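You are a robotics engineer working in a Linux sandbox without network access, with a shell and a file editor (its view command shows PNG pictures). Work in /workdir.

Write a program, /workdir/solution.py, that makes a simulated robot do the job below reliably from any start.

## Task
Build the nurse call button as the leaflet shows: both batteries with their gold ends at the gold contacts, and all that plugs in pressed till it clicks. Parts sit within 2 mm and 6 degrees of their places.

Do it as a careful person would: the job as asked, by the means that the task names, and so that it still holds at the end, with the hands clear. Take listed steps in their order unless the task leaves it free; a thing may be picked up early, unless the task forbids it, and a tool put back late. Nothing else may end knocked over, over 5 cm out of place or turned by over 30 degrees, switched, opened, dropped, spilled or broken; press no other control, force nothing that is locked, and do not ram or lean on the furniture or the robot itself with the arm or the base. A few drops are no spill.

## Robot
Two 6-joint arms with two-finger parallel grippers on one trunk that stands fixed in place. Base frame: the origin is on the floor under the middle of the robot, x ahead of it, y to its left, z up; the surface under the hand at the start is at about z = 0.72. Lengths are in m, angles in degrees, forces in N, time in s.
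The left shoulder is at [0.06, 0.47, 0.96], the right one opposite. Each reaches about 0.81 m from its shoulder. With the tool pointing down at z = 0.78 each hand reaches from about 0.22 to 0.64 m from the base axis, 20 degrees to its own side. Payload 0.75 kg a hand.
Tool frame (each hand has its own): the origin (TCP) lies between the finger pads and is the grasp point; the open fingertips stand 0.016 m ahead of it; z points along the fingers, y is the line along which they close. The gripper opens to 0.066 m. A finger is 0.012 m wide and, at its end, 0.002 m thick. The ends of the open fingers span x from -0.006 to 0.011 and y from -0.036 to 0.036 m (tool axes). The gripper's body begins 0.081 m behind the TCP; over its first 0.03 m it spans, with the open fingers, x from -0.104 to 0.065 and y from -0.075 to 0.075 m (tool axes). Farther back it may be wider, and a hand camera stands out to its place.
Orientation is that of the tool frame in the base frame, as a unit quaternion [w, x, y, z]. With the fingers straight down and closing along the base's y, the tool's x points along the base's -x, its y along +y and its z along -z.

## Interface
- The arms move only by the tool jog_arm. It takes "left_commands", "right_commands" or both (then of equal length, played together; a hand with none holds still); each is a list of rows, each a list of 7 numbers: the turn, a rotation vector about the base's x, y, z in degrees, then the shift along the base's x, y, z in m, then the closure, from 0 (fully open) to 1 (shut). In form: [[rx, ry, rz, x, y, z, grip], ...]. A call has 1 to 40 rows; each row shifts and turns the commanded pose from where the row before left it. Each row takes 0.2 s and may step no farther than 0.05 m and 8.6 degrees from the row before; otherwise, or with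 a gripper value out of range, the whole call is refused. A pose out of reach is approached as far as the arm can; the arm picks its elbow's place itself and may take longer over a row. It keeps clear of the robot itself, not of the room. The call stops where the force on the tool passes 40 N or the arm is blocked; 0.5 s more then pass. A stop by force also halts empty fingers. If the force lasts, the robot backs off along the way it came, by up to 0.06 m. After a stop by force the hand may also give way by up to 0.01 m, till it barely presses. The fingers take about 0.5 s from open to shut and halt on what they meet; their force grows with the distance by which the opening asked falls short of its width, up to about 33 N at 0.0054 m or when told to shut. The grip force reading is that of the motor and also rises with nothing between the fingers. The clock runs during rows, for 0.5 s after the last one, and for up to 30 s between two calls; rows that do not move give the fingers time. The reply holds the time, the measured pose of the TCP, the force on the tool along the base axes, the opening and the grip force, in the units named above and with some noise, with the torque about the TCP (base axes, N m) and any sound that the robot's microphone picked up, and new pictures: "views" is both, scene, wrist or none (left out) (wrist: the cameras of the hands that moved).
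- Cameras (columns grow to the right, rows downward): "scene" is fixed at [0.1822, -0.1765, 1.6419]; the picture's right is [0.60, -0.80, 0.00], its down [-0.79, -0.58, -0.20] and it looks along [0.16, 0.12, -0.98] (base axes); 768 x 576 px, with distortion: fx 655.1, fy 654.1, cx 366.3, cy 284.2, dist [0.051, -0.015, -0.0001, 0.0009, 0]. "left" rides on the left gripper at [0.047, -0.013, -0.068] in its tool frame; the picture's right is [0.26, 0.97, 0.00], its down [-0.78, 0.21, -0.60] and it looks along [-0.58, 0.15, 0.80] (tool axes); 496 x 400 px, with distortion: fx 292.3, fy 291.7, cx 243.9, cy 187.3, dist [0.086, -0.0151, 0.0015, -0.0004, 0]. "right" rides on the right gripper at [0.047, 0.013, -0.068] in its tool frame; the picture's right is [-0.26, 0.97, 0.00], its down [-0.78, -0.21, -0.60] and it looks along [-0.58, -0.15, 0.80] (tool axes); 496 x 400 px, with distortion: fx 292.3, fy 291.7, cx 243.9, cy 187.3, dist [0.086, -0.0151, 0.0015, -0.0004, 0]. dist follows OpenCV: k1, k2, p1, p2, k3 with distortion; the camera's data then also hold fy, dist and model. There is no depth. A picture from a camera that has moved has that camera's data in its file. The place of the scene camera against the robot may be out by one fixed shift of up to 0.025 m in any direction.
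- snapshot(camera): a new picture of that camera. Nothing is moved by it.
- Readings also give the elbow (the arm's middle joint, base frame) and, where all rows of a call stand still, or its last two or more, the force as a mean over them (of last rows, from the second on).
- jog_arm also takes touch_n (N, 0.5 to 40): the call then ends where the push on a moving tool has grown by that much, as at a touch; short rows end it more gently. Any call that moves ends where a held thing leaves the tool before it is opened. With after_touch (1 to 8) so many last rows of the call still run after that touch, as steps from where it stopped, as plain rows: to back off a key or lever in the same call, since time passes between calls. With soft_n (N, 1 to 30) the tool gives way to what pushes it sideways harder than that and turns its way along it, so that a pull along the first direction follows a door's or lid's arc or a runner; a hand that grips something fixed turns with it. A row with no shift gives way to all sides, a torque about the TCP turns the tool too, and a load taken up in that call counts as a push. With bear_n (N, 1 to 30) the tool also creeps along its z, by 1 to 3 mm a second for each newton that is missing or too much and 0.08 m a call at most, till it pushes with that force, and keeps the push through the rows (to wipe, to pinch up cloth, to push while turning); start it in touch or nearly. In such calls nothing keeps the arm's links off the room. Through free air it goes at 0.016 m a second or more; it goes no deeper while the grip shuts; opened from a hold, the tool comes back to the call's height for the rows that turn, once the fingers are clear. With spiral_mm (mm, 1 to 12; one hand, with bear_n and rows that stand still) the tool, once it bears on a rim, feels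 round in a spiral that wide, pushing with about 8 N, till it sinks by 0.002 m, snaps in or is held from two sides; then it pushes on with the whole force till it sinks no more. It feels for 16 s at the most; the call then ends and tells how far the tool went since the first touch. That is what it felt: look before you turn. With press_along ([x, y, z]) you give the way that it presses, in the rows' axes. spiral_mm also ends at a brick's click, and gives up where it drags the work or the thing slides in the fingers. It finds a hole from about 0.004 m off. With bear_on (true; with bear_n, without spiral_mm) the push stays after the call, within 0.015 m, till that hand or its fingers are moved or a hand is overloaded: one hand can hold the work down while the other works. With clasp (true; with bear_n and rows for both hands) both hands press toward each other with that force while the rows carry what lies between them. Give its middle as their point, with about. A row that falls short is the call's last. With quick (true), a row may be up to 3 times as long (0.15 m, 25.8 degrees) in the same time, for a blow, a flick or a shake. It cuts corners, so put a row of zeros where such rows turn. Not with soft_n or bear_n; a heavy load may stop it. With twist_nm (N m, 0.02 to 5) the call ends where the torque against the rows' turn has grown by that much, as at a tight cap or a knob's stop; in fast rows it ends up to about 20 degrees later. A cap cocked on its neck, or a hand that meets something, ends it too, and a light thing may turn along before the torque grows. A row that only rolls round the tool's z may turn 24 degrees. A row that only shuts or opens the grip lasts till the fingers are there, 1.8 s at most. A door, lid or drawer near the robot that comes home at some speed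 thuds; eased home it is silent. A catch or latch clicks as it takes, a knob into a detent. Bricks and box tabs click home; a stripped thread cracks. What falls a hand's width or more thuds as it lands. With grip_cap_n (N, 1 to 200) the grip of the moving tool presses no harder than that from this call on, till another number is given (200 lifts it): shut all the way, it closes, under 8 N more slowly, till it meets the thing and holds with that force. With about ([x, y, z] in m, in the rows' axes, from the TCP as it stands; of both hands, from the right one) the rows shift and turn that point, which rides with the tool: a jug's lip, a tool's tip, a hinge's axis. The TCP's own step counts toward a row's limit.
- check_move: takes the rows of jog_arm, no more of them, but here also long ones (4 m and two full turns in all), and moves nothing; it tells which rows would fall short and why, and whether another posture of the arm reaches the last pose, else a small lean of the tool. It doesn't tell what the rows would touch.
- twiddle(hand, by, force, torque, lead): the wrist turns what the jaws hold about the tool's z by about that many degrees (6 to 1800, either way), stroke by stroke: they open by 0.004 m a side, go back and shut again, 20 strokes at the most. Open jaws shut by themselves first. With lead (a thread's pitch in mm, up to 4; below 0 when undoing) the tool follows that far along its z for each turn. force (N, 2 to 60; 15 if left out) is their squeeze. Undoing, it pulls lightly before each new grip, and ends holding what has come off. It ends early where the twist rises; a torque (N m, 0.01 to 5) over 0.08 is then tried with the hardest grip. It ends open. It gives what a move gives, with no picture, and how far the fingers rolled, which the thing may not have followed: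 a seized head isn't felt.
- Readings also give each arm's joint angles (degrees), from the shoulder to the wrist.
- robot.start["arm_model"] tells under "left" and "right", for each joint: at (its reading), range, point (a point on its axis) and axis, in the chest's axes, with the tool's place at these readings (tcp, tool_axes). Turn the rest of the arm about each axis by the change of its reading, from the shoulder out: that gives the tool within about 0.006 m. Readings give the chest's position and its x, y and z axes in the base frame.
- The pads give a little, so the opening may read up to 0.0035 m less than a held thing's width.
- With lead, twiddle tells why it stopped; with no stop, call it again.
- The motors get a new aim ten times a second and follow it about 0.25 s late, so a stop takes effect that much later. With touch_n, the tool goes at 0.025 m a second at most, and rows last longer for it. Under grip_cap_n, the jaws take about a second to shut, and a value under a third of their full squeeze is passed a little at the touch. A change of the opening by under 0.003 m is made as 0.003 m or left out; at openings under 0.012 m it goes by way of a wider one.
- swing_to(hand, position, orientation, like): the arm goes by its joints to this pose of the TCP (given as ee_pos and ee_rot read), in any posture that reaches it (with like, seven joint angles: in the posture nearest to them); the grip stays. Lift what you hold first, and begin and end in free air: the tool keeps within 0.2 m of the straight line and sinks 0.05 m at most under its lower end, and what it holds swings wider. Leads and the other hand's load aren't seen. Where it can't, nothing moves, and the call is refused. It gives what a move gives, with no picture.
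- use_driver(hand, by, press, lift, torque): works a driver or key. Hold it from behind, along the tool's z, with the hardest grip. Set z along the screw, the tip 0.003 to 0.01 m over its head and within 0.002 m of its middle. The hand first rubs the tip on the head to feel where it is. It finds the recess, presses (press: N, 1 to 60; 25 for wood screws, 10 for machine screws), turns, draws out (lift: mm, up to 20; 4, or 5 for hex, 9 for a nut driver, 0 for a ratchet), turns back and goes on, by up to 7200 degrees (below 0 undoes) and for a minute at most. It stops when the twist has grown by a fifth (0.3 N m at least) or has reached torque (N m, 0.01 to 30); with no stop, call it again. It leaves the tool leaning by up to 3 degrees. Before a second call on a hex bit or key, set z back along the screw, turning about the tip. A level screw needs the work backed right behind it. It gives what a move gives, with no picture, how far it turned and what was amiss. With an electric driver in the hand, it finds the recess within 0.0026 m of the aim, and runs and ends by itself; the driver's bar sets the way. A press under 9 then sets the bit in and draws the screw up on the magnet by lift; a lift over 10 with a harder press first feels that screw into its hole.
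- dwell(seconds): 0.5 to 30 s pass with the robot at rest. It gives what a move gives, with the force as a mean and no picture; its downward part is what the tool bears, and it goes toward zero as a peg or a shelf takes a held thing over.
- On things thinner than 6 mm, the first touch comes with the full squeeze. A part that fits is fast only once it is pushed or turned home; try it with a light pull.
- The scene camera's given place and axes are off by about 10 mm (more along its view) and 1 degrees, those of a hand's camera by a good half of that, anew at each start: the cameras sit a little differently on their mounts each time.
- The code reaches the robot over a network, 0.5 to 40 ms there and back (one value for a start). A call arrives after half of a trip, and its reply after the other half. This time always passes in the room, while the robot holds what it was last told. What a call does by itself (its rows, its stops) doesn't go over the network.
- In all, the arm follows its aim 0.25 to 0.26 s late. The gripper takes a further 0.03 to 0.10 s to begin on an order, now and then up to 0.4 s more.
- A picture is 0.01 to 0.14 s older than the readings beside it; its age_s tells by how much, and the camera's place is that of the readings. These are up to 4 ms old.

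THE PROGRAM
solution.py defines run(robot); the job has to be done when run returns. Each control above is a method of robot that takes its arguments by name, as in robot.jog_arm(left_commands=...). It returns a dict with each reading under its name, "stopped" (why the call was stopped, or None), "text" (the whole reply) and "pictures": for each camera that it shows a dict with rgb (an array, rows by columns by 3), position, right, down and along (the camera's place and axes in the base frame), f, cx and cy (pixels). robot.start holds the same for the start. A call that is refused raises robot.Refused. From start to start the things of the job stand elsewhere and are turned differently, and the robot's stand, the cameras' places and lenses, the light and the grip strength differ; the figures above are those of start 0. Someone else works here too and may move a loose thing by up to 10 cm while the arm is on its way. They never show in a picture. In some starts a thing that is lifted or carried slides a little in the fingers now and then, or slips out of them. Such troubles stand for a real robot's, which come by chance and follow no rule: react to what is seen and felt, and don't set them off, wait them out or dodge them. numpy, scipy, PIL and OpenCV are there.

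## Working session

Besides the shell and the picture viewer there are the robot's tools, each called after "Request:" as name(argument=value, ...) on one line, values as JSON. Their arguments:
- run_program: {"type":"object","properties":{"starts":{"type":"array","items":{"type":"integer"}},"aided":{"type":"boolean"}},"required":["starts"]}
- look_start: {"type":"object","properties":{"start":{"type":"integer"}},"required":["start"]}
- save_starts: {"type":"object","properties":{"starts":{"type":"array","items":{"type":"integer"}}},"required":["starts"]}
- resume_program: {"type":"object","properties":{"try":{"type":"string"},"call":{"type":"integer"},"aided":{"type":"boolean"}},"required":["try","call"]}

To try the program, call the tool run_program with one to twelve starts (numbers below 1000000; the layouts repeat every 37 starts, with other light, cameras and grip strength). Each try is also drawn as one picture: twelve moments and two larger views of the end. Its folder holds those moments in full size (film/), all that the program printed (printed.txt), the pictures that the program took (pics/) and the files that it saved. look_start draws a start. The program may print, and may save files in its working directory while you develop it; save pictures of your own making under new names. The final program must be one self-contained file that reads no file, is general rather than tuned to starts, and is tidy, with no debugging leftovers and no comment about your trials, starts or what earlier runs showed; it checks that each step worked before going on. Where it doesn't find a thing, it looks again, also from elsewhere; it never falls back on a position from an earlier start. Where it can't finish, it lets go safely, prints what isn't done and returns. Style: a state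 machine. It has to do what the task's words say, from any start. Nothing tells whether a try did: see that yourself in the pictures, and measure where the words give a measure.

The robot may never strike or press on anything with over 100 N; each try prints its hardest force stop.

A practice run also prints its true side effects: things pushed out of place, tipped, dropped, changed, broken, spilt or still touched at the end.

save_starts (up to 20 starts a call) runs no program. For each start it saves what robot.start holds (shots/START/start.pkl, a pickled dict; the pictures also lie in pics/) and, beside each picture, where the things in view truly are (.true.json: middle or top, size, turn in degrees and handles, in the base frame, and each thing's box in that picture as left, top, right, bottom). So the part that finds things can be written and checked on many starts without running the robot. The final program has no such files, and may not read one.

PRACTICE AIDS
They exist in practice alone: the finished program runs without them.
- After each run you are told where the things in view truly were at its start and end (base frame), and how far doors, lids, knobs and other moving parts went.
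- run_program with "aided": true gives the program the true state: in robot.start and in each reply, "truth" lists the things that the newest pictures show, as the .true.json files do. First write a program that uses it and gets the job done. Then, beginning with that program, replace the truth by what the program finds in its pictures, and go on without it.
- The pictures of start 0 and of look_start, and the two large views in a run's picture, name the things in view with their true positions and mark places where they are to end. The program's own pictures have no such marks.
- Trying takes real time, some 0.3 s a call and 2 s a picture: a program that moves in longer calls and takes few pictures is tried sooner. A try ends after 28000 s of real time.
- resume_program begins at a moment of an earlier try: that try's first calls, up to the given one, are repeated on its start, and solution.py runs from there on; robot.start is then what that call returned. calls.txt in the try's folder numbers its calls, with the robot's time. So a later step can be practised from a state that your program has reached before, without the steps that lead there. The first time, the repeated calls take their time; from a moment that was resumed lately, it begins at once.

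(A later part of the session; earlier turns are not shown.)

```bash
cd /workdir && grep -E "^ *[0-9]+ +(id|- decide|- examine)" runs/048_start192/log.txt | grep -i lamp | cut -c1-170 | head -110
```

```text
  14     id5 lamp [2] merit 0.29 odd 0.15 sure 0 U[-240.9 -202.4   -3.2] tilt 89 yaw 128 | err [ 81.1 -30.4  -0.2] tilt 90 yaw -40 1.2s
  14     id6 lamp [2] merit 0.43 odd 0.00 sure 1 U[-328.2 -175.8   -2.1] tilt 0 yaw 90 | err [-6.2 -3.8  0.9] tilt 90 yaw -40 1.1s
  14     id7 lamp [2] merit -0.21 odd 0.00 sure 1 U[-298.4 -228.8   -2.1] tilt 0 yaw 90 | err [ 23.6 -56.8   0.9] tilt 90 yaw -40 2.0s
  27     id13 lamp [3] merit 0.28 odd 0.15 sure 1 U[ -73.5 -143.7    6.3] tilt 90 yaw 95 | err [248.5  28.3   9.3] tilt 90 yaw -40 1.9s
  27     id14 lamp [3] merit 0.14 odd 0.15 sure 1 U[ -51.5 -143.1    6.3] tilt 90 yaw -179 | err [270.5  28.9   9.3] tilt 90 yaw -40 2.0s
  27     id15 lamp [3] merit 0.30 odd 0.15 sure 1 U[-73.6 -94.2   6.3] tilt 90 yaw 87 | err [248.4  77.8   9.3] tilt 90 yaw -40 1.2s
  46     id21 lamp [4] merit 0.12 odd 0.15 sure 1 U[  39.4 -110.8    6.5] tilt 90 yaw -85 | err [361.4  61.2   9.5] tilt 90 yaw -40 1.2s
  46     id22 lamp [4] merit 0.16 odd 0.25 sure 0 U[ 24.1 -93.8  12.1] tilt 36 yaw 143 | err [346.1  78.2  15.1] tilt 90 yaw -40 1.3s
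  46     id23 lamp [4] merit 0.20 odd 0.15 sure 1 U[ 53.7 -96.5   6.4] tilt 90 yaw -90 | err [375.7  75.5   9.4] tilt 90 yaw -40 1.4s
  73     id32 lamp [5] merit -0.45 odd 0.15 sure 0 U[ 246.9 -185.2   11.3] tilt 90 yaw 109 | err [568.9 -13.2  14.3] tilt 90 yaw -40 1.5s
  73     id33 lamp [5] none 0.0s
  73     id34 lamp [5] merit -0.98 odd 0.30 sure 0 U[280.9  74.4   5.6] tilt 159 yaw 124 | err [602.9 246.4   8.6] tilt 90 yaw -40 1.4s
  86     id41 lamp [6] merit 0.32 odd 0.30 sure 0 U[  43.9 -130.5    4. ] tilt 78 yaw 28 | err [365.9  41.5   7. ] tilt 90 yaw -40 1.3s
  86     id42 lamp [6] merit 0.07 odd 0.30 sure 0 U[  52.6 -144.4   10.5] tilt 145 yaw 89 | err [374.6  27.6  13.5] tilt 90 yaw -40 1.3s
  86     id43 lamp [6] merit 0.28 odd 0.30 sure 0 U[  30.2 -129.6    6.8] tilt 124 yaw 85 | err [352.2  42.4   9.8] tilt 90 yaw -40 2.6s
 111     id54 lamp [7] merit 0.20 odd 0.30 sure 0 U[-31.1 -95.8   8.6] tilt 64 yaw -0 | err [290.9  76.2  11.6] tilt 90 yaw -40 1.6s
 111     id55 lamp [7] merit 0.22 odd 0.30 sure 0 U[-32.5 -95.8   8.6] tilt 64 yaw -1 | err [289.5  76.2  11.6] tilt 90 yaw -40 2.5s
 111     id56 lamp [7] merit 0.18 odd 0.30 sure 0 U[-64.6 -94.9  10.3] tilt 64 yaw -0 | err [257.4  77.1  13.3] tilt 90 yaw -40 1.2s
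 131     id71 lamp [8] merit -0.22 odd 0.15 sure 0 U[ 209.3 -188.6   13.1] tilt 91 yaw -97 | err [531.3 -16.6  16.1] tilt 90 yaw -40 1.1s
 131     id72 lamp [8] merit 0.02 odd 0.25 sure 0 U[ -13.1 -189.7    6.3] tilt 36 yaw 115 | err [308.9 -17.7   9.3] tilt 90 yaw -40 1.7s
 131     id73 lamp [8] merit 0.10 odd 0.25 sure 0 U[ -46.6 -189.8    6. ] tilt 29 yaw -117 | err [275.4 -17.8   9. ] tilt 90 yaw -40 1.9s
 156     id82 lamp [9] none 0.0s
 156     id83 lamp [9] merit 0.51 odd 0.15 sure 0 U[ 47.  -23.5  16.7] tilt 86 yaw 180 | err [369.  148.5  19.7] tilt 90 yaw -40 3.7s
 184     id93 lamp [10] none 0.0s
 184     id94 lamp [10] none 0.0s
 184     id95 lamp [10] merit 0.25 odd 0.15 sure 1 U[ 116.1 -162.3    6.2] tilt 90 yaw -74 | err [438.1   9.7   9.2] tilt 90 yaw -40 2.6s
 206     id97 lamp [11] merit -0.68 odd 0.15 sure 0 U[ 297.7 -129.5    6.2] tilt 90 yaw 89 | err [619.7  42.5   9.2] tilt 90 yaw -40 1.8s
 206     id98 lamp [11] merit -0.86 odd 0.00 sure 0 U[296.8 -98.9   7.1] tilt 2 yaw 90 | err [618.8  73.1  10.1] tilt 90 yaw -40 1.7s
 206     id99 lamp [11] merit -1.03 odd 0.15 sure 0 U[281.2  60.4   1.9] tilt 91 yaw -94 | err [603.2 232.4   4.9] tilt 90 yaw -40 1.7s
 206 - examine lamp right #29 cpu 160   
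 222     id102 lamp [12] merit 0.33 odd 0.15 sure 0 U[ 47.8 -22.8  17.5] tilt 88 yaw -180 | err [369.8 149.2  20.5] tilt 90 yaw -40 3.7s
 260     id113 lamp [13] merit 0.11 odd 0.00 sure 0 U[-155.3   88.5    7.1] tilt 0 yaw 91 | err [166.7 260.5  10.1] tilt 90 yaw -40 1.9s
 260     id114 lamp [13] merit 0.13 odd 0.00 sure 0 U[-125.7   88.3    7.1] tilt 0 yaw 91 | err [196.3 260.3  10.1] tilt 90 yaw -40 3.8s
 343     id124 lamp [23] none 0.0s
 343     id125 lamp [23] none 0.0s
 343     id126 lamp [23] none 0.0s
 419     id131 lamp [32] merit 0.16 odd 0.30 sure 0 U[-322.6 -177.3   -3.9] tilt 144 yaw 161 | err [-0.6 -6.3 -0.9] tilt 90 yaw -40 2.3s
 419     id132 lamp [32] merit 0.24 odd 0.15 sure 0 U[-207.    93.     6.5] tilt 90 yaw 166 | err [115.  264.    9.5] tilt 90 yaw -40 3.6s
 419     id133 lamp [32] merit -0.62 odd 0.00 sure 0 U[-272.6   92.6    7.6] tilt 2 yaw 91 | err [ 49.4 263.6  10.6] tilt 90 yaw -40 2.2s
 433     id135 lamp [33] merit 0.46 odd 0.00 sure 0 U[50.5  2.8 17.1] tilt 7 yaw 91 | err [372.5 173.8  20.1] tilt 90 yaw -40 3.8s
 433     id136 lamp [33] merit 0.50 odd 0.00 sure 0 U[50.3  3.  17.8] tilt 9 yaw 91 | err [372.3 174.   20.8] tilt 90 yaw -40 1.9s
 433     id137 lamp [33] merit 0.03 odd 0.00 sure 1 U[252.5  -7.9   6.9] tilt 0 yaw 91 | err [574.5 163.1   9.9] tilt 90 yaw -40 1.5s
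 467     id145 lamp [34] merit 0.14 odd 0.25 sure 0 U[ 247.6 -187.8    3.7] tilt 21 yaw 98 | err [569.6 -16.8   6.7] tilt 90 yaw -40 2.4s
 467     id146 lamp [34] none 0.0s
 467     id147 lamp [34] merit -0.86 odd 0.15 sure 1 U[ 132.8 -206.1   -2.3] tilt 180 yaw 91 | err [454.8 -35.1   0.7] tilt 90 yaw -40 2.2s
 467 - examine lamp right #126 cpu 274   
 495     id154 lamp [35] merit 0.19 odd 0.30 sure 0 U[38.8  6.4 20. ] tilt 63 yaw 13 | err [360.8 177.4  23. ] tilt 90 yaw -40 3.9s
 495     id155 lamp [35] merit 0.26 odd 0.30 sure 0 U[39.6  7.2 19.4] tilt 82 yaw -3 | err [361.6 178.2  22.4] tilt 90 yaw -40 2.3s
 495     id156 lamp [35] merit 0.05 odd 0.15 sure 0 U[ 39.4 -15.9  -3.5] tilt 89 yaw -12 | err [361.4 155.1  -0.5] tilt 90 yaw -40 2.1s
 495     id157 lamp [35] merit 0.12 odd 0.30 sure 0 U[ 65.3 -15.9  22.5] tilt 77 yaw 23 | err [387.3 155.1  25.5] tilt 90 yaw -40 3.9s
 531     id163 lamp [36] merit 0.34 odd 0.00 sure 0 U[ -77.3 -101.3   32.1] tilt 5 yaw 91 | err [244.7  69.7  35.1] tilt 90 yaw -40 3.8s
 531     id164 lamp [36] merit 0.26 odd 0.30 sure 0 U[ -80.9 -190.7    2.2] tilt 67 yaw 95 | err [241.1 -19.7   5.2] tilt 90 yaw -40 2.1s
 531     id165 lamp [36] merit -0.18 odd 0.15 sure 1 U[-138.8 -214.5   -3. ] tilt 90 yaw 123 | err [183.2 -43.5   0. ] tilt 90 yaw -40 4.3s
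 566     id171 lamp [38] merit 0.05 odd 0.00 sure 0 U[  56.4 -100.6   33.9] tilt 1 yaw 91 | err [378.4  70.4  36.9] tilt 90 yaw -40 2.3s
 566     id172 lamp [38] merit 0.12 odd 0.30 sure 0 U[  34.  -101.2   33.2] tilt 116 yaw 0 | err [356.   69.8  36.2] tilt 90 yaw -40 4.5s
 566     id173 lamp [38] merit 0.23 odd 0.15 sure 0 U[  79.3 -190.     9.2] tilt 84 yaw -0 | err [401.3 -19.   12.2] tilt 90 yaw -40 2.4s
 566 - examine lamp left #136 cpu 355   
 600     id178 lamp [39] merit 0.73 odd 0.15 sure 1 U[-322.2 -172.4   -2.8] tilt 90 yaw 139 | err [-0.2 -1.4  0.2] tilt 90 yaw -40 2.3s
 622     id179 lamp [39, 40, 41] merit 0.79 odd 0.15 sure 1 U[-322.1 -172.    -2.3] tilt 90 yaw 139 | err [ 57.9 -29.    0.7] tilt 90 yaw -178 4.5s
 622 - decide lamp left #143 cpu 379 U[-322.1 -172.    -2.3] tilt 90 yaw 139 | err [ 57.9 -29.    0.7] tilt 90 yaw -178 [316.2 -13.8  91.2   1.1] 
 657 - examine lamp left #146 cpu 386   
 662     id187 lamp [43] none 0.0s
 662     id188 lamp [43] merit -0.38 odd 0.00 sure 0 U[-284.7 -194.1    6.3] tilt 1 yaw 91 | err [ 95.3 -51.1   9.3] tilt 90 yaw -178 2.3s
 662     id189 lamp [43] merit -0.24 odd 0.15 sure 1 U[-329.1 -241.2   -2.9] tilt 90 yaw -138 | err [ 50.9 -98.2   0.1] tilt 90 yaw -178 1.9s
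 673     id190 lamp [44] merit -0.58 odd 0.00 sure 0 U[ 209.1 -176.4    6.4] tilt 1 yaw 91 | err [589.1 -33.4   9.4] tilt 90 yaw -178 2.0s
 673     id191 lamp [44] merit -0.46 odd 0.15 sure 1 U[ 201.  -204.9   -2.9] tilt 90 yaw -82 | err [581.  -61.9   0.1] tilt 90 yaw -178 2.0s
 673     id192 lamp [44] merit -0.29 odd 0.00 sure 1 U[ 198.3 -216.9   -2.4] tilt 0 yaw 91 | err [578.3 -73.9   0.6] tilt 90 yaw -178 3.9s
 700     id200 lamp [45] merit 0.35 odd 0.15 sure 0 U[-235.4 -196.5    6.3] tilt 81 yaw 36 | err [144.6 -53.5   9.3] tilt 90 yaw -178 2.2s
 700     id201 lamp [45] merit -0.60 odd 0.15 sure 1 U[-357.5 -216.1   -3. ] tilt 90 yaw 154 | err [ 22.5 -73.1   0. ] tilt 90 yaw -178 2.0s
 700     id202 lamp [45] merit -0.57 odd 0.30 sure 0 U[-286.9 -189.     1.9] tilt 55 yaw -108 | err [ 93.1 -46.    4.9] tilt 90 yaw -178 3.9s
 719     id204 lamp [46] merit 0.42 odd 0.00 sure 0 U[50.1 -0.3 16.4] tilt 5 yaw 91 | err [430.1 142.7  19.4] tilt 90 yaw -178 3.8s
 719     id205 lamp [46] merit 0.47 odd 0.00 sure 0 U[50.   1.4 17.4] tilt 0 yaw 91 | err [430.  144.4  20.4] tilt 90 yaw -178 3.3s
 719     id206 lamp [46] merit -0.15 odd 0.15 sure 0 U[-68.9  24.6  18. ] tilt 86 yaw 179 | err [311.1 167.6  21. ] tilt 90 yaw -178 1.7s
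 719 - examine lamp left #155 cpu 443   
 739     id209 lamp [47] none 0.0s
 739     id210 lamp [47] merit 0.04 odd 0.15 sure 0 U[-282.2 -123.5    6.9] tilt 90 yaw 93 | err [97.8 19.5  9.9] tilt 90 yaw -178 1.2s
 739     id211 lamp [47] merit -0.78 odd 0.15 sure 0 U[-296.6 -169.9    4.7] tilt 90 yaw -91 | err [ 83.4 -26.9   7.7] tilt 90 yaw -178 1.4s
 739     id212 lamp [47] merit -0.38 odd 0.00 sure 1 U[-331.6 -231.2   -2.5] tilt 0 yaw 91 | err [ 48.4 -88.2   0.5] tilt 90 yaw -178 1.8s
 755     id214 lamp [48] merit 0.22 odd 0.25 sure 0 U[206.7 145.5   1.2] tilt 44 yaw 132 | err [586.7 288.5   4.2] tilt 90 yaw -178 1.8s
 755     id215 lamp [48] merit -0.11 odd 0.30 sure 0 U[249.5  94.7   4.9] tilt 105 yaw 179 | err [629.5 237.7   7.9] tilt 90 yaw -178 1.0s
 755     id216 lamp [48] merit -0.14 odd 0.30 sure 0 U[212.4  96.9   4.6] tilt 104 yaw 177 | err [592.4 239.9   7.6] tilt 90 yaw -178 1.9s
 778     id224 lamp [49] merit 0.07 odd 0.25 sure 0 U[ 246.8 -188.    -0.7] tilt 51 yaw 132 | err [626.8 -45.    2.3] tilt 90 yaw -178 1.7s
 778     id225 lamp [49] merit -0.05 odd 0.15 sure 0 U[ 299.4 -140.6   -2.3] tilt 88 yaw 179 | err [679.4   2.4   0.7] tilt 90 yaw -178 1.6s
 778     id226 lamp [49] merit -0.25 odd 0.15 sure 1 U[ 145.8 -213.4   -2.9] tilt 90 yaw 76 | err [525.8 -70.4   0.1] tilt 90 yaw -178 2.9s
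 814     id238 lamp [50] merit 0.08 odd 0.00 sure 1 U[  -8.8 -102.6   33. ] tilt 0 yaw 91 | err [371.2  40.4  36. ] tilt 90 yaw -178 3.3s
 814     id239 lamp [50] merit 0.08 odd 0.00 sure 1 U[ 18.1 -85.6   6.9] tilt 0 yaw 91 | err [398.1  57.4   9.9] tilt 90 yaw -178 3.0s
 814     id240 lamp [50] merit 0.22 odd 0.15 sure 0 U[ 49.4 -22.3   4.7] tilt 89 yaw -94 | err [429.4 120.7   7.7] tilt 90 yaw -178 3.4s
 814 - examine lamp left #166 cpu 515   
 850     id244 lamp [51] none 0.0s
 850     id245 lamp [51] merit 0.22 odd 0.15 sure 0 U[54.2 24.4 17.9] tilt 88 yaw -180 | err [434.2 167.4  20.9] tilt 90 yaw -178 1.9s
 850     id246 lamp [51] merit 0.20 odd 0.30 sure 0 U[46.6 87.6  8.3] tilt 66 yaw -176 | err [426.6 230.6  11.3] tilt 90 yaw -178 3.2s
 872     id254 lamp [52] merit 0.25 odd 0.15 sure 0 U[43.6 -9.7 15.5] tilt 92 yaw 100 | err [423.6 133.3  18.5] tilt 90 yaw -178 2.1s
 872     id255 lamp [52] merit 0.26 odd 0.25 sure 0 U[56.7  3.2 21.9] tilt 31 yaw -142 | err [436.7 146.2  24.9] tilt 90 yaw -178 2.0s
 872     id256 lamp [52] merit 0.46 odd 0.15 sure 0 U[78.9 23.7 21.6] tilt 89 yaw -90 | err [458.9 166.7  24.6] tilt 90 yaw -178 1.6s
 894     id263 lamp [53] merit -0.17 odd 0.00 sure 0 U[ -92.1 -192.8   -0.3] tilt 4 yaw 91 | err [287.9 -49.8   2.7] tilt 90 yaw -178 1.9s
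 894     id264 lamp [53] merit 0.01 odd 0.30 sure 0 U[-233.2 -198.6    2.5] tilt 118 yaw 31 | err [146.8 -55.6   5.5] tilt 90 yaw -178 1.2s
 894     id265 lamp [53] merit -0.19 odd 0.15 sure 1 U[  54.1 -216.6   -2.8] tilt 90 yaw -119 | err [434.1 -73.6   0.2] tilt 90 yaw -178 2.5s
 905     id266 lamp [54] merit -0.01 odd 0.15 sure 0 U[ 53.  -86.4  33.1] tilt 90 yaw -100 | err [433.   56.6  36.1] tilt 90 yaw -178 2.0s
 905     id267 lamp [54] merit -0.13 odd 0.00 sure 0 U[-20.8 -98.4  34.2] tilt 1 yaw 91 | err [359.2  44.6  37.2] tilt 90 yaw -178 1.0s
 905     id268 lamp [54] merit -0.14 odd 0.25 sure 0 U[  3.6 -84.3  35.4] tilt 26 yaw -149 | err [383.6  58.7  38.4] tilt 90 yaw -178 1.0s
 905 - examine lamp right #176 cpu 577   
 923     id275 lamp [55] merit 0.05 odd 0.30 sure 0 U[68.8  8.1 23.4] tilt 54 yaw 17 | err [448.8 151.1  26.4] tilt 90 yaw -178 2.0s
 923     id277 lamp [55] merit 0.16 odd 0.30 sure 0 U[ 66.7 -11.5   8.3] tilt 80 yaw 123 | err [446.7 131.5  11.3] tilt 90 yaw -178 2.0s
 923     id278 lamp [55] merit 0.27 odd 0.15 sure 0 U[45.3 13.7 -9.4] tilt 85 yaw -162 | err [425.3 156.7  -6.4] tilt 90 yaw -178 2.0s
 923     id279 lamp [55] merit 0.01 odd 0.15 sure 0 U[43.1  8.3 22.6] tilt 99 yaw -38 | err [423.1 151.3  25.6] tilt 90 yaw -178 3.7s
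 943     id283 lamp [56] merit 0.03 odd 0.30 sure 0 U[ 53.1 -12.1  24.9] tilt 61 yaw 104 | err [433.1 130.9  27.9] tilt 90 yaw -178 2.0s
 943     id284 lamp [56] merit 0.31 odd 0.15 sure 0 U[77.2 23.7 15.7] tilt 86 yaw -1 | err [457.2 166.7  18.7] tilt 90 yaw -178 2.0s
 967     id291 lamp [57] merit -0.27 odd 0.15 sure 1 U[ -87.  -225.3   -2.7] tilt 90 yaw -134 | err [293.  -82.3   0.3] tilt 90 yaw -178 3.1s
 967     id292 lamp [57] merit -0.29 odd 0.15 sure 1 U[ 186.4 -206.6   -2.9] tilt 90 yaw -48 | err [566.4 -63.6   0.1] tilt 90 yaw -178 3.3s
 967     id293 lamp [57] merit -0.51 odd 0.15 sure 1 U[ 176.6 -199.2   -2.9] tilt 90 yaw -92 | err [556.6 -56.2   0.1] tilt 90 yaw -178 3.4s
```

```bash
cd /workdir && awk '$1>=2775 && $1<=2788' runs/048_start192/log.txt | cut -c1-170 | head -70; cat src/i_find.py
```

```text
2775    v197 work board ok 116/119 s1.9 [-0.5  0.2 -0.4] [ 0.4 -0.2 -0.1]
2775    v197 back ok 110/110 s1.3 [-0.5 -0.3 -0.2] [0.  0.1 0.1]
2775    v197 circuit board ok 144/187 s1.1 [ 0.  -0.3  0.1] [-0.  -0.   0.1]
2775    v197 lamp ok 39/52 s1.1 [0.1 0.3 0.9] [-0.3 -0.6  0. ]
2775 - decide lamp left #710 cpu 1386 U[-64.4  -0.2  19.9] tilt 0 yaw -0 | err [-0.4 -0.2  0.9] tilt 0 yaw -64 [0.3 0.8 0.6 0. ] 
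2775 == next_part lamp left #710 cpu 1386   
2775 - inspect radio left #710 cpu 1386   
2777    v198 work board ok 144/149 s0.6 [-0.5 -0.4 -0. ] [0.  0.1 0. ]
2777    v198 back ok 253/290 s0.7 [-0.2 -0.2 -0. ] [0.  0.1 0. ]
2777    v198 circuit board ok 189/274 s0.7 [ 0.   0.1 -0.2] [-0.1  0.1 -0. ]
2777    v198 radio ok 50/50 s1.2 [-0.1  0.5  0.3] [-0.2 -0.5  3.5]
2777 - decide radio left #712 cpu 1387 U[10.9 -5.4 18.5] tilt 0 yaw 3 | err [-0.1  0.6  0.5] tilt 1 yaw -176 [0.4 0.3 0.5 3.5] 
2777 - plan radio left #712 cpu 1387   
2777    plan -- 0.2s
2777 PRINT Setback: no hand can take the radio as it lies.
2777 - recover radio left #712 cpu 1387   
2779 == next_part radio left #713 cpu 1387   
2779 - inspect radio left #713 cpu 1387   
2780    v199 work board ok 172/176 s0.8 [0.1 0.2 0.3] [ 0.1  0.1 -0.1]
2780    v199 back ok 288/323 s0.7 [0.1 0.1 0.1] [ 0.1  0.  -0. ]
2780    v199 circuit board ok 192/267 s0.6 [ 0.1  0.1 -0. ] [ 0.   0.1 -0.1]
2780    v199 radio ok 50/50 s1.2 [-0.1  0.4  0.1] [-0.4 -0.2  3.5]
2780 - decide radio left #715 cpu 1388 U[10.9 -5.4 18.3] tilt 1 yaw 3 | err [-0.1  0.6  0.3] tilt 1 yaw -176 [0.4 0.1 0.5 3.5] 
2780 - plan radio left #715 cpu 1388   
2780    plan -- 0.2s
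2780 PRINT Setback: no hand can take the radio as it lies.
2780 - recover radio left #715 cpu 1388   
2782 == next_part radio left #716 cpu 1388   
2782 - inspect radio left #716 cpu 1388   
2784    v200 work board ok 171/175 s0.6 [ 0.3 -0.   0.2] [0.  0.1 0. ]
2784    v200 back ok 288/329 s1.0 [ 0.3 -0.   0. ] [0. 0. 0.]
2784    v200 circuit board ok 186/273 s0.5 [ 0.1  0.  -0.1] [-0.  0.  0.]
2784    v200 radio ok 50/50 s1.1 [-0.1  0.4 -0.1] [-0.4 -0.1  3.5]
2784 - decide radio left #718 cpu 1389 U[10.9 -5.4 18.1] tilt 1 yaw 3 | err [-0.1  0.6  0.1] tilt 1 yaw -176 [ 0.3 -0.1  0.4  3.5] 
2784 - plan radio left #718 cpu 1389   
2784    plan -- 0.2s
2784 PRINT Setback: no hand can take the radio as it lies.
2784 - recover radio left #718 cpu 1389   
2785 == next_part radio left #719 cpu 1389   
2785 - inspect radio left #719 cpu 1389   
2787    v201 work board ok 171/176 s0.6 [-0.3  0.2  0. ] [0.1 0.1 0. ]
2787    v201 back ok 288/324 s0.7 [-0.1  0.1 -0.1] [0.1 0.1 0. ]
2787    v201 circuit board ok 189/271 s0.6 [-0.1  0.1 -0. ] [0. 0. 0.]
2787    v201 radio ok 50/50 s1.1 [-0.1  0.3 -0.2] [-0.6 -0.3  3.6]
2787 - decide radio left #721 cpu 1390 U[10.9 -5.4 18. ] tilt 1 yaw 4 | err [-0.1  0.6  0. ] tilt 1 yaw -176 [ 0.3 -0.2  0.6  3.6] 
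2787 == next_part radio left #721 cpu 1390   
2787 - inspect switch left #721 cpu 1390   


# ---------------------------------------------------------------- finding things

FIELD, CELL = np.array([[-360, -216], [360, 124]]) * MM, 2 * MM
FIELD_GRID = np.stack(np.meshgrid(*[np.arange(low, high, CELL) for low, high in FIELD.T], [0.0]), -1)[:, :, 0]
ALONG_LEAFLET = np.arange(-0.29, 0.29, CELL)
PATCH_HALF, EDGE_LEVEL, EDGE_WEIGHT = 32, 0.08, 3.0
PATCH_GRID = np.stack(np.meshgrid(*[np.arange(-PATCH_HALF, PATCH_HALF + 1.0)] * 2, [1]), -1)[:, :, 0]
FAINT, LIKELY, CONFIRMED, PROMISING, FOUND, SURE, CERTAIN = 0.35, 0.55, 0.6, 0.7, 0.85, 1.1, 1.5
SPINS_OF_RADIO = pose(RADIO[0].frame[:3, 3]) @ turns(4, rot_y) @ pose(-RADIO[0].frame[:3, 3])


def find_work_board(view):
    """The work board's frame from a picture of the whole table, as the place where a rectangle of its size is
    most purple against its surroundings; None if its edges are not there."""
    height, cell = TABLE_HEIGHT + MAT_THICKNESS * MM, 5 * MM
    purple = np.clip(tints(view.rgb)[..., 1:].sum(2), -0.2, 0.6)
    grid = np.stack([*np.meshgrid(*[np.arange(-0.7, 0.7, cell)] * 2), np.zeros((280, 280))], -1)
    inner = np.rint(2 * MAT[0].half[:2] / cell).astype(int)
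    best, middle = -np.inf, None
    for yaw in np.arange(-180, 0, 2.5) * DEG:
        frame = pose((0.4, 0, height), rot_z(yaw))
        flat = view.sample(view.project(apply(frame, grid)), purple)
        within, around = [cv2.boxFilter(flat, -1, tuple(size), normalize=False) for size in (inner, inner + 16)]
        score = 2 * within - around - np.median(flat) * (2 * inner.prod() - (inner + 16).prod())
        if score.max() > best:
            best, middle = score.max(), frame @ pose(grid.reshape(-1, 3)[score.argmax()])
    frame = middle @ pose(-MAT[0].frame[:3, 3] * (1, 1, 0))
    result = fit(view, MAT, [], frame, np.linalg.inv(spread(15, (1, 1, 3))), (14, 8, 5, 3))
    level = pose((*result.frame[:2, 3], height), rot_z(np.arctan2(result.frame[1, 0], result.frame[0, 0])))
    return level if result.support > 0.4 else None


def leaflet_votes(scene, view):
    """How much the picture speaks for paper rather than table at each place along the leaflet's foot."""
    sheet = scene.pose(scene.mat) @ pose(LEAFLET_PLACE) @ LEAFLET[0].frame
    points = apply(sheet, np.stack(np.meshgrid(ALONG_LEAFLET, 0, np.arange(-0.14, -0.09, 0.005)), -1)[0])
    seen = view.sees(points.reshape(-1, 3), []).reshape(points.shape[:2])
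    return ((view.sample(view.project(points), view.unlike[PAINT["table"]]) - 0.5) * seen).mean(1)


def place_leaflet(scene, votes):
    shifts = np.arange(-0.06, 0.06, CELL)
    fits = (np.abs(ALONG_LEAFLET - shifts[:, None]) < LEAFLET[0].half[0]) @ votes - np.abs(shifts)
    scene.leaflet.place = pose(LEAFLET_PLACE + (shifts[fits.argmax()], 0, 0))


class Ground:
    """How high the known things stand above the work board's top, over the field where parts may lie."""

    def __init__(self, scene, *without):
        self.frame = scene.pose(scene.mat)
        eye = apply(self.frame, 100 * UP)
        ways = apply(self.frame, FIELD_GRID).reshape(-1, 3) - eye
        depth = cast(scene.bodies(scene.leaflet, *without)[:-1], eye, unit(ways))[0]
        self.height = np.maximum(norm(ways) - depth, -MAT_THICKNESS * MM).reshape(FIELD_GRID.shape[:2])

    def cells(self, points):
        cells = np.rint((apply(inv(self.frame), points)[:, :2] - FIELD[0]) / CELL).astype(int)
        return tuple(np.clip(cells[:, ::-1], 0, np.array(self.height.shape) - 1).T)

    def under(self, points):
        return self.height[self.cells(points)] + self.frame[2, 3]

    def rest(self, part, centre, turn):
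        """How high the middle of a part that is so turned comes to lie, and whether the ground is level there."""
        offsets = (part.points - part.centre) @ turn.T
        inner, outer = self.under(centre + offsets * 0.6), self.under(centre + offsets + 4 * MM * unit(offsets))
        return (inner - offsets[:, 2]).max(), np.ptp(outer) < 2 * MM


def attitudes(part):
    """The different ways in which a part may lie: its turns, how unusual they are, and whether it lies on a face."""
    ways = {0: 0, 12: 0.3}
    if part.topples:
        ways = {0: 0, 90: 0.15, 26: 0.25, 64: 0.3} | ({45: 0.25} if part.shiny else {180: 0.15, 118: 0.3, 152: 0.3})
    alike = SPINS_OF_RADIO @ part.alike[:, None] if part.shiny else part.alike
    return [(choices, ways[angle], angle % 90 == 0) for angle, choices in tilted_turns(ways, alike)]


def doubled(x, y):
    """Directions with their angles doubled, which makes opposite ones the same."""
    return np.stack([x * x - y * y, 2 * x * y], -1)


class Patch:
    """The piece of a picture round a spot, seen square on: how much each pixel speaks for each of the part's paints,
    and which way its edges run."""

    def __init__(self, scene, view, part, spot):
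        view.camera = scene.pose(scene.mat) @ view.local
        self.view, self.part, self.eye = view, part, view.camera[:3, 3]
        self.others = scene.bodies(part) + [(view.fingers, view.camera @ inv(scene.belief.value[view.arm.mount]))]
        far, self.aim = norm(spot - self.eye), unit(spot - self.eye)
        self.pitch = (1.3 * part.radius + 14 * MM) / PATCH_HALF
        side = unit(np.cross(self.aim, view.camera[:3, 1])) * self.pitch / far
        self.axes = np.array([side, np.cross(self.aim, side), self.aim])
        self.rays = unit(PATCH_GRID @ self.axes).reshape(-1, 3)
        pixels = view.project(self.eye + self.rays)
        depth, behind = cast(self.others, self.eye, self.rays)
        self.free = view.shows(pixels, 0) & (depth > far - part.radius - 10 * MM)
        self.gain = np.maximum(view.evidence(pixels, behind), -0.3 if part.shiny else -1) * self.free
        self.far, self.ring = far, 2 * np.pi * part.radius * view.focal[0] / far / 3
        self.mass, self.girth = self.votes(3).sum(), 2 * np.pi * part.radius / self.pitch / 1.5
        scale = self.pitch / far * view.focal[0]
        logs = np.log(cv2.GaussianBlur(view.rgb, (0, 0), 0.5 * max(scale, 1)) + 12)
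        logs = view.sample(pixels.reshape(*PATCH_GRID.shape[:2], 2), logs)
        edges = doubled(*np.gradient(logs, axis=(1, 0))).sum(2) / min(scale, 1) ** 2
        edges *= (self.free.reshape(edges.shape[:2]) / (norm(edges) + EDGE_LEVEL ** 2))[..., None]
        layers = np.c_[self.gain[part.paints].T, edges.reshape(-1, 2)]
        self.layers = layers.astype(np.float32).reshape(*edges.shape[:2], -1)

    def votes(self, margin):
        """How much each pixel speaks for the part, as far as it would reach from the aim, and `margin` mm more."""
        near = norm(self.rays - self.aim) < (self.part.radius + margin * MM) / self.far
        return np.maximum(self.gain[self.part.paints].max(0) - 0.15, 0) * near

    def centred(self):
        """The same patch, aimed at the middle of the pixels that speak for the part."""
        patch = copy.copy(self)
        for margin in (10, 8, 6, 4, 3, 3):
            votes = patch.votes(margin)
            patch.aim, patch.mass = unit(votes @ self.rays + 1e-6 * patch.aim), votes.sum()
        return patch

    def place(self, points):
        """Where points lie in the patch."""
        ways = (points - self.eye) @ np.linalg.inv(self.axes)
        return ways[..., :2] / ways[..., 2:]

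    def edges(self, T):
        """The rows and columns that the part's edges at T run through, and their doubled normals."""
        points, tangents = plain_outline(self.part.solids, T, self.eye, 1.5 * self.pitch)
        places = self.place(points)
        columns, rows = np.clip(np.rint(places).astype(int) + PATCH_HALF, 0, 2 * PATCH_HALF).T
        return rows, columns, -doubled(*unit(self.place(points + MM * tangents) - places).T)

    def match(self, T, reach=0.0):
        """Slides the part's picture at T by up to `reach`; returns the best score for filling the pixels that speak
        for it and for lying along edges, and the ray that the part's middle is then on."""
        paint = cast([(self.part.solids, T)], self.eye, self.rays)[1]
        covered, template = (paint >= 0) & self.free, np.zeros_like(self.layers)
        filling = (paint[covered, None] == self.part.paints) * 2 / (covered.sum() + self.mass + 20)
        template.reshape(len(paint), -1)[covered, :-2] = filling
        rows, columns, normals = self.edges(T)
        np.add.at(template[..., -2:], (rows, columns), normals * EDGE_WEIGHT / (len(rows) + self.girth))
        n = int(reach / self.pitch) + 1
        scores = cv2.matchTemplate(np.pad(self.layers, ((n, n), (n, n), (0, 0))), template, cv2.TM_CCORR)
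        _, score, _, shift = cv2.minMaxLoc(scores)
        return score, unit(np.r_[self.place(apply(T, self.part.centre)) + shift - n, 1] @ self.axes)


def plain_outline(solids, T, eye, spacing):
    """Points and tangents on those edges of a part at T that the part itself does not hide."""
    found = []
    for solid in (solid for solid in solids if solid.style in (PLAIN, SHINY, HOLLOW)):
        frame, (points, tangents) = T @ solid.frame, outline(solid, apply(inv(T), eye), spacing)
        found.append(np.c_[apply(frame, points * solid.half), unit(tangents * solid.half) @ frame[:3, :3].T])
    points, tangents = np.hsplit(np.vstack(found), 2)
    seen = cast([(solids, T)], eye, unit(points - eye))[0] > norm(points - eye) - 2 * MM
    return points[seen], tangents[seen]


def crossing(eyes, rays, height, weight):
    """The point nearest to these lines of sight, drawn toward the given height."""
    across = np.eye(3) - rays[:, :, None] * rays[:, None]
    pull = np.einsum("nij,nj->i", across, eyes) + weight * height * UP
    return np.linalg.solve(across.sum(0) + weight * np.outer(UP, UP), pull)


class Guess:
    """One way in which a part may lie at a spot. Its merit tells how well that explains the pictures."""

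    def __init__(self, patches, ground, spot, turn, oddness, flat):
        self.patches, self.oddness, self.flat = patches, oddness, flat
        self.part = part = patches[0].part
        eyes, rays = np.array([(patch.eye, patch.aim) for patch in patches]).swapaxes(0, 1)
        for reach in (None, 0.5 * part.radius + 5 * MM, 1.2 * MM):
            height, level = ground.rest(part, spot, turn)
            self.sure = level and flat
            spot = crossing(eyes, rays, height, 9 if self.sure else 0.05)
            self.pose = pose(spot - turn @ part.centre, turn)
            if reach:
                scores, rays = map(np.array, zip(*[patch.match(self.pose, reach) for patch in patches]))
        self.merit = scores.mean()

    def centre(self):
        return apply(self.pose, self.part.centre)

    def noise(self, shift, yaw):
        lean = (0.7 if self.sure else 3) if self.flat else 10
        return spread((shift, shift, 0.5 if self.sure else 3), (lean, lean, yaw))

    def refine(self):
        """Fits the outline to one picture after the other, and rates the guess by edges and colours together."""
        part = self.part
        prior, scores, self.poses = np.linalg.inv(self.noise(3 + part.radius / MM / 8, 10)), [], []
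        for patch in self.patches:
            result = fit(patch.view, part.solids, patch.others, self.pose, prior, (8, 5, 3, 3))
            self.pose, prior = result.frame, np.linalg.inv(np.linalg.inv(prior + result.information) + spread(0.9, 0.4))
            scores.append(0.6 * (result.agreement / max(patch.ring, 10) + patch.match(self.pose)[0]) - 0.2)
            self.poses.append(self.pose)
        self.merit = np.mean(scores) - self.oddness / len(scores)
        return self

    def face_socket(self):
        """The radio's four long faces have the same outline: turns it so that its foot is the face that shows a
        dark socket, or else the lowest one that no picture shows to be blank."""
        signs = [sum(socket_sign(patch.view, T @ spin) for patch, T in zip(self.patches, self.poses))
                 for spin in SPINS_OF_RADIO]
        options = self.pose @ SPINS_OF_RADIO
        self.pose = options[np.argmax(signs + 0.2 * options[:, 2, 2])]

    def shows_stem(self):
        """Lens and key have much the same outline either way up: whether the pictures show the stem on top."""
        over = pose(self.part.centre, rot_x(np.pi)) @ pose(-self.part.centre)
        return np.mean([stem_sign(patch.view, self.part, T if T[2, 2] < 0 else T @ over)
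                        for patch, T in zip(self.patches, self.poses)]) > 0.075


def stem_sign(view, part, T):
    """From -1 to 1, how much a picture speaks for the end of the part's stem at T: by a step down in brightness
    all round it, which must be plainer than one a little farther out, where a dome has its rim."""
    circle = turns(36)[:, :3, 0]
    shifts = np.stack(np.meshgrid(*[np.arange(-2.5, 2.6, 0.5)] * 2, [0]), -1).reshape(-1, 1, 3) * MM
    red, steps = np.log(cv2.GaussianBlur(view.rgb[..., 0], (0, 0), 0.6) + 8), []
    for radius in part.solids[0].half[0] + np.array([-0.4, 1.1]) * MM:
        *rings, beyond = [view.project(apply(T, shifts + circle * (radius + k * MM))) for k in (-1.8, -0.6, 0.6, 1.4)]
        core, inner, outer = [view.sample(ring, red) for ring in rings]
        on_part = (view.sample(beyond, view.unlike[part.paints[0]]) < 0.5) & view.shows(beyond)
        steps.append((np.clip((inner - outer - np.maximum(core - inner, 0)) / 0.08, -1, 1) * on_part).mean(1).max())
    return steps[0] - steps[1]


def socket_sign(view, T):
    """From -1 to 1, how much a picture speaks for a socket in the foot of a radio at T: by a dark dip both along
    and across that face."""
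    facing = -unit(view.camera[:3, 3] - T[:3, 3]) @ T[:3, 2]
    x, y = np.meshgrid(np.arange(-4.5, 4.6, 0.5), np.arange(-8.5, 8.6, 0.5))
    pixels = view.project(apply(T, np.stack([x, y, 0 * x], -1) * MM))
    if facing < 0.3 or not view.shows(pixels).all():
        return 0
    level = np.log(view.sample(pixels).mean(2) + 8)
    lines = level[8:-8].mean(0), level[:, 6:-6].mean(1)
    dips = [min(line[:4].max(), line[-4:].max()) - line[3:-3].min() for line in lines]
    return np.clip(min(dips) / 0.15 - 1, -1, 1) * min(facing / 0.6, 1)


def identify(scene, part, views, spot):
    """The best guess at how the part lies near the spot, or None if its colours are not there."""
    plain = [Patch(scene, view, part, spot) for view in views]
    centred = [patch.centred() for patch in plain]
    drifted = any(norm(a.aim - b.aim) * a.far > 0.5 * part.radius for a, b in zip(plain, centred))
    options = [[patch for patch in patches if patch.mass > 16] for patches in [centred, plain][:1 + drifted]]
    if not any(options):
        return None
    ground, chosen = Ground(scene, part, *[other for other in scene.loose() if other.topples]), []
    for patches, (choices, *kind) in itertools.product(filter(None, options), attitudes(part)):
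        guesses = ranked(Guess(patches, ground, spot, turn, *kind) for turn in choices)
        chosen += [guess.refine() for guess in guesses[:len(patches) + 1 if part.topples else 4]]
    best = ranked(guess.refine() for guess in ranked(chosen)[:4])[0]
    if part.shiny:
        best.face_socket()
    elif part.host is scene.cover and abs(best.pose[2, 2]) > 0.8:
        low, high = (165, 180) if best.shows_stem() else (0, 60)
        best = max(ranked(chosen), key=lambda guess: low <= tilt(guess.pose) / DEG <= high)
    return best


def ranked(guesses):
    return sorted(guesses, key=lambda guess: -guess.merit)


def locate(scene, part, views, spot, least, share=0):
    """Looks for the part near the spot, and takes it to lie there if the pictures bear that out and show that
    share of it. Even a faint likeness is kept as a lead."""
    guess = identify(scene, part, views, spot)
    if not guess or guess.merit < FAINT:
        return False
    part.leads.append((min(guess.merit, SURE), guess.pose))
    if guess.merit < least or views[0].shows(views[0].project(apply(guess.pose, part.points))).mean() < share:
        return False
    if len(views) > 1 and guess.merit < SURE:
        guess = max([guess, *rivals(scene, views, guess)], key=lambda option: option.merit)
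    scene.put(guess.part, guess.pose, guess.noise(2, 4))
    guess.part.flat, guess.part.sure = guess.flat, guess.sure and guess.merit > SURE
    return guess.part is part


def rivals(scene, views, guess):
    """The guesses that it is another small part which lies in the very same place."""
    guess.part.known, spot = False, guess.centre()
    others = [identify(scene, part, views, spot) for part in scene.loose() if part.topples and part is not guess.part]
    return [other for other in others if other and norm(other.centre() - spot) < 8 * MM]


def sightings(scene, view, part, unexplained):
    """The spots where the picture shows the part's colours although nothing known has them there."""
    grid = apply(scene.pose(scene.mat), FIELD_GRID + UP * part.centre[2])
    pixels = view.project(grid)
    flat = view.sample((pixels - 0.5) / 2, unexplained[part.paints].max(0).clip(0, 1)) * view.shows(pixels, 0)
    ahead = (grid - view.camera[:3, 3]) @ view.camera[:3, 2] > 0
    score = cv2.GaussianBlur(flat * ahead, (0, 0), part.radius / CELL / 2)
    spots = []
    while score.max() > 0.12 and len(spots) < 3:
        spots.append(grid.reshape(-1, 3)[score.argmax()])
        score[norm(grid - spots[-1]) < 2 * part.radius + 5 * MM] = 0
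    return spots


def vain_looks(part, spot):
    """How often the part has been looked for in vain at this spot."""
    return sum(norm((spot - looked)[:, :2]).min() < 0.012 for looked in part.missed_at)


def best_lead(scene, part, least=FAINT):
    """The pose of the part's best likeness that no other thing explains. A look in vain only weakens a lead, for a
    part may have lain in the hand's shadow."""
    others, best = scene.bodies(part, scene.mat), None
    for merit, T in part.leads:
        spot = apply(T, part.centre)
        merit *= 0.62 ** vain_looks(part, spot)
        if merit > least and distances(others, spot[None])[0] > 3 * MM:
            least, best = merit, T
    return best


def review(scene, view, settled=None):
    """Brings the loose parts up to date with a picture: those that should show in it, and those that do so anew.
    The `settled` part is left as it is."""
    view.hide([(view.fingers, view.arm.tool()), (LEAFLET, scene.pose(scene.leaflet))])
    parts = sorted((part for part in scene.loose() if part is not settled), key=lambda part: (part.shiny, -part.radius))
    for part in [part for part in parts if part.known]:
        centre = scene.centre(part)
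        if view.sees(centre + 0.6 * part.radius * np.c_[CUBE[::2, :2], np.zeros(4)], scene.bodies(part)).all():
            part.known = locate(scene, part, [view], centre, LIKELY)
            if part.known:
                parts.remove(part)
    unexplained = None
    for part in sorted(parts, key=lambda part: part.known):
        if unexplained is None:
            pixels, _, behind = view.render(scene.bodies())
            unexplained = view.evidence(pixels, behind)
        for spot in sightings(scene, view, part, unexplained):
            least = CERTAIN if part.known else SURE if vain_looks(part, spot) else FOUND
            if locate(scene, part, [view], spot, least, 0.8):
                unexplained = None
                break
```

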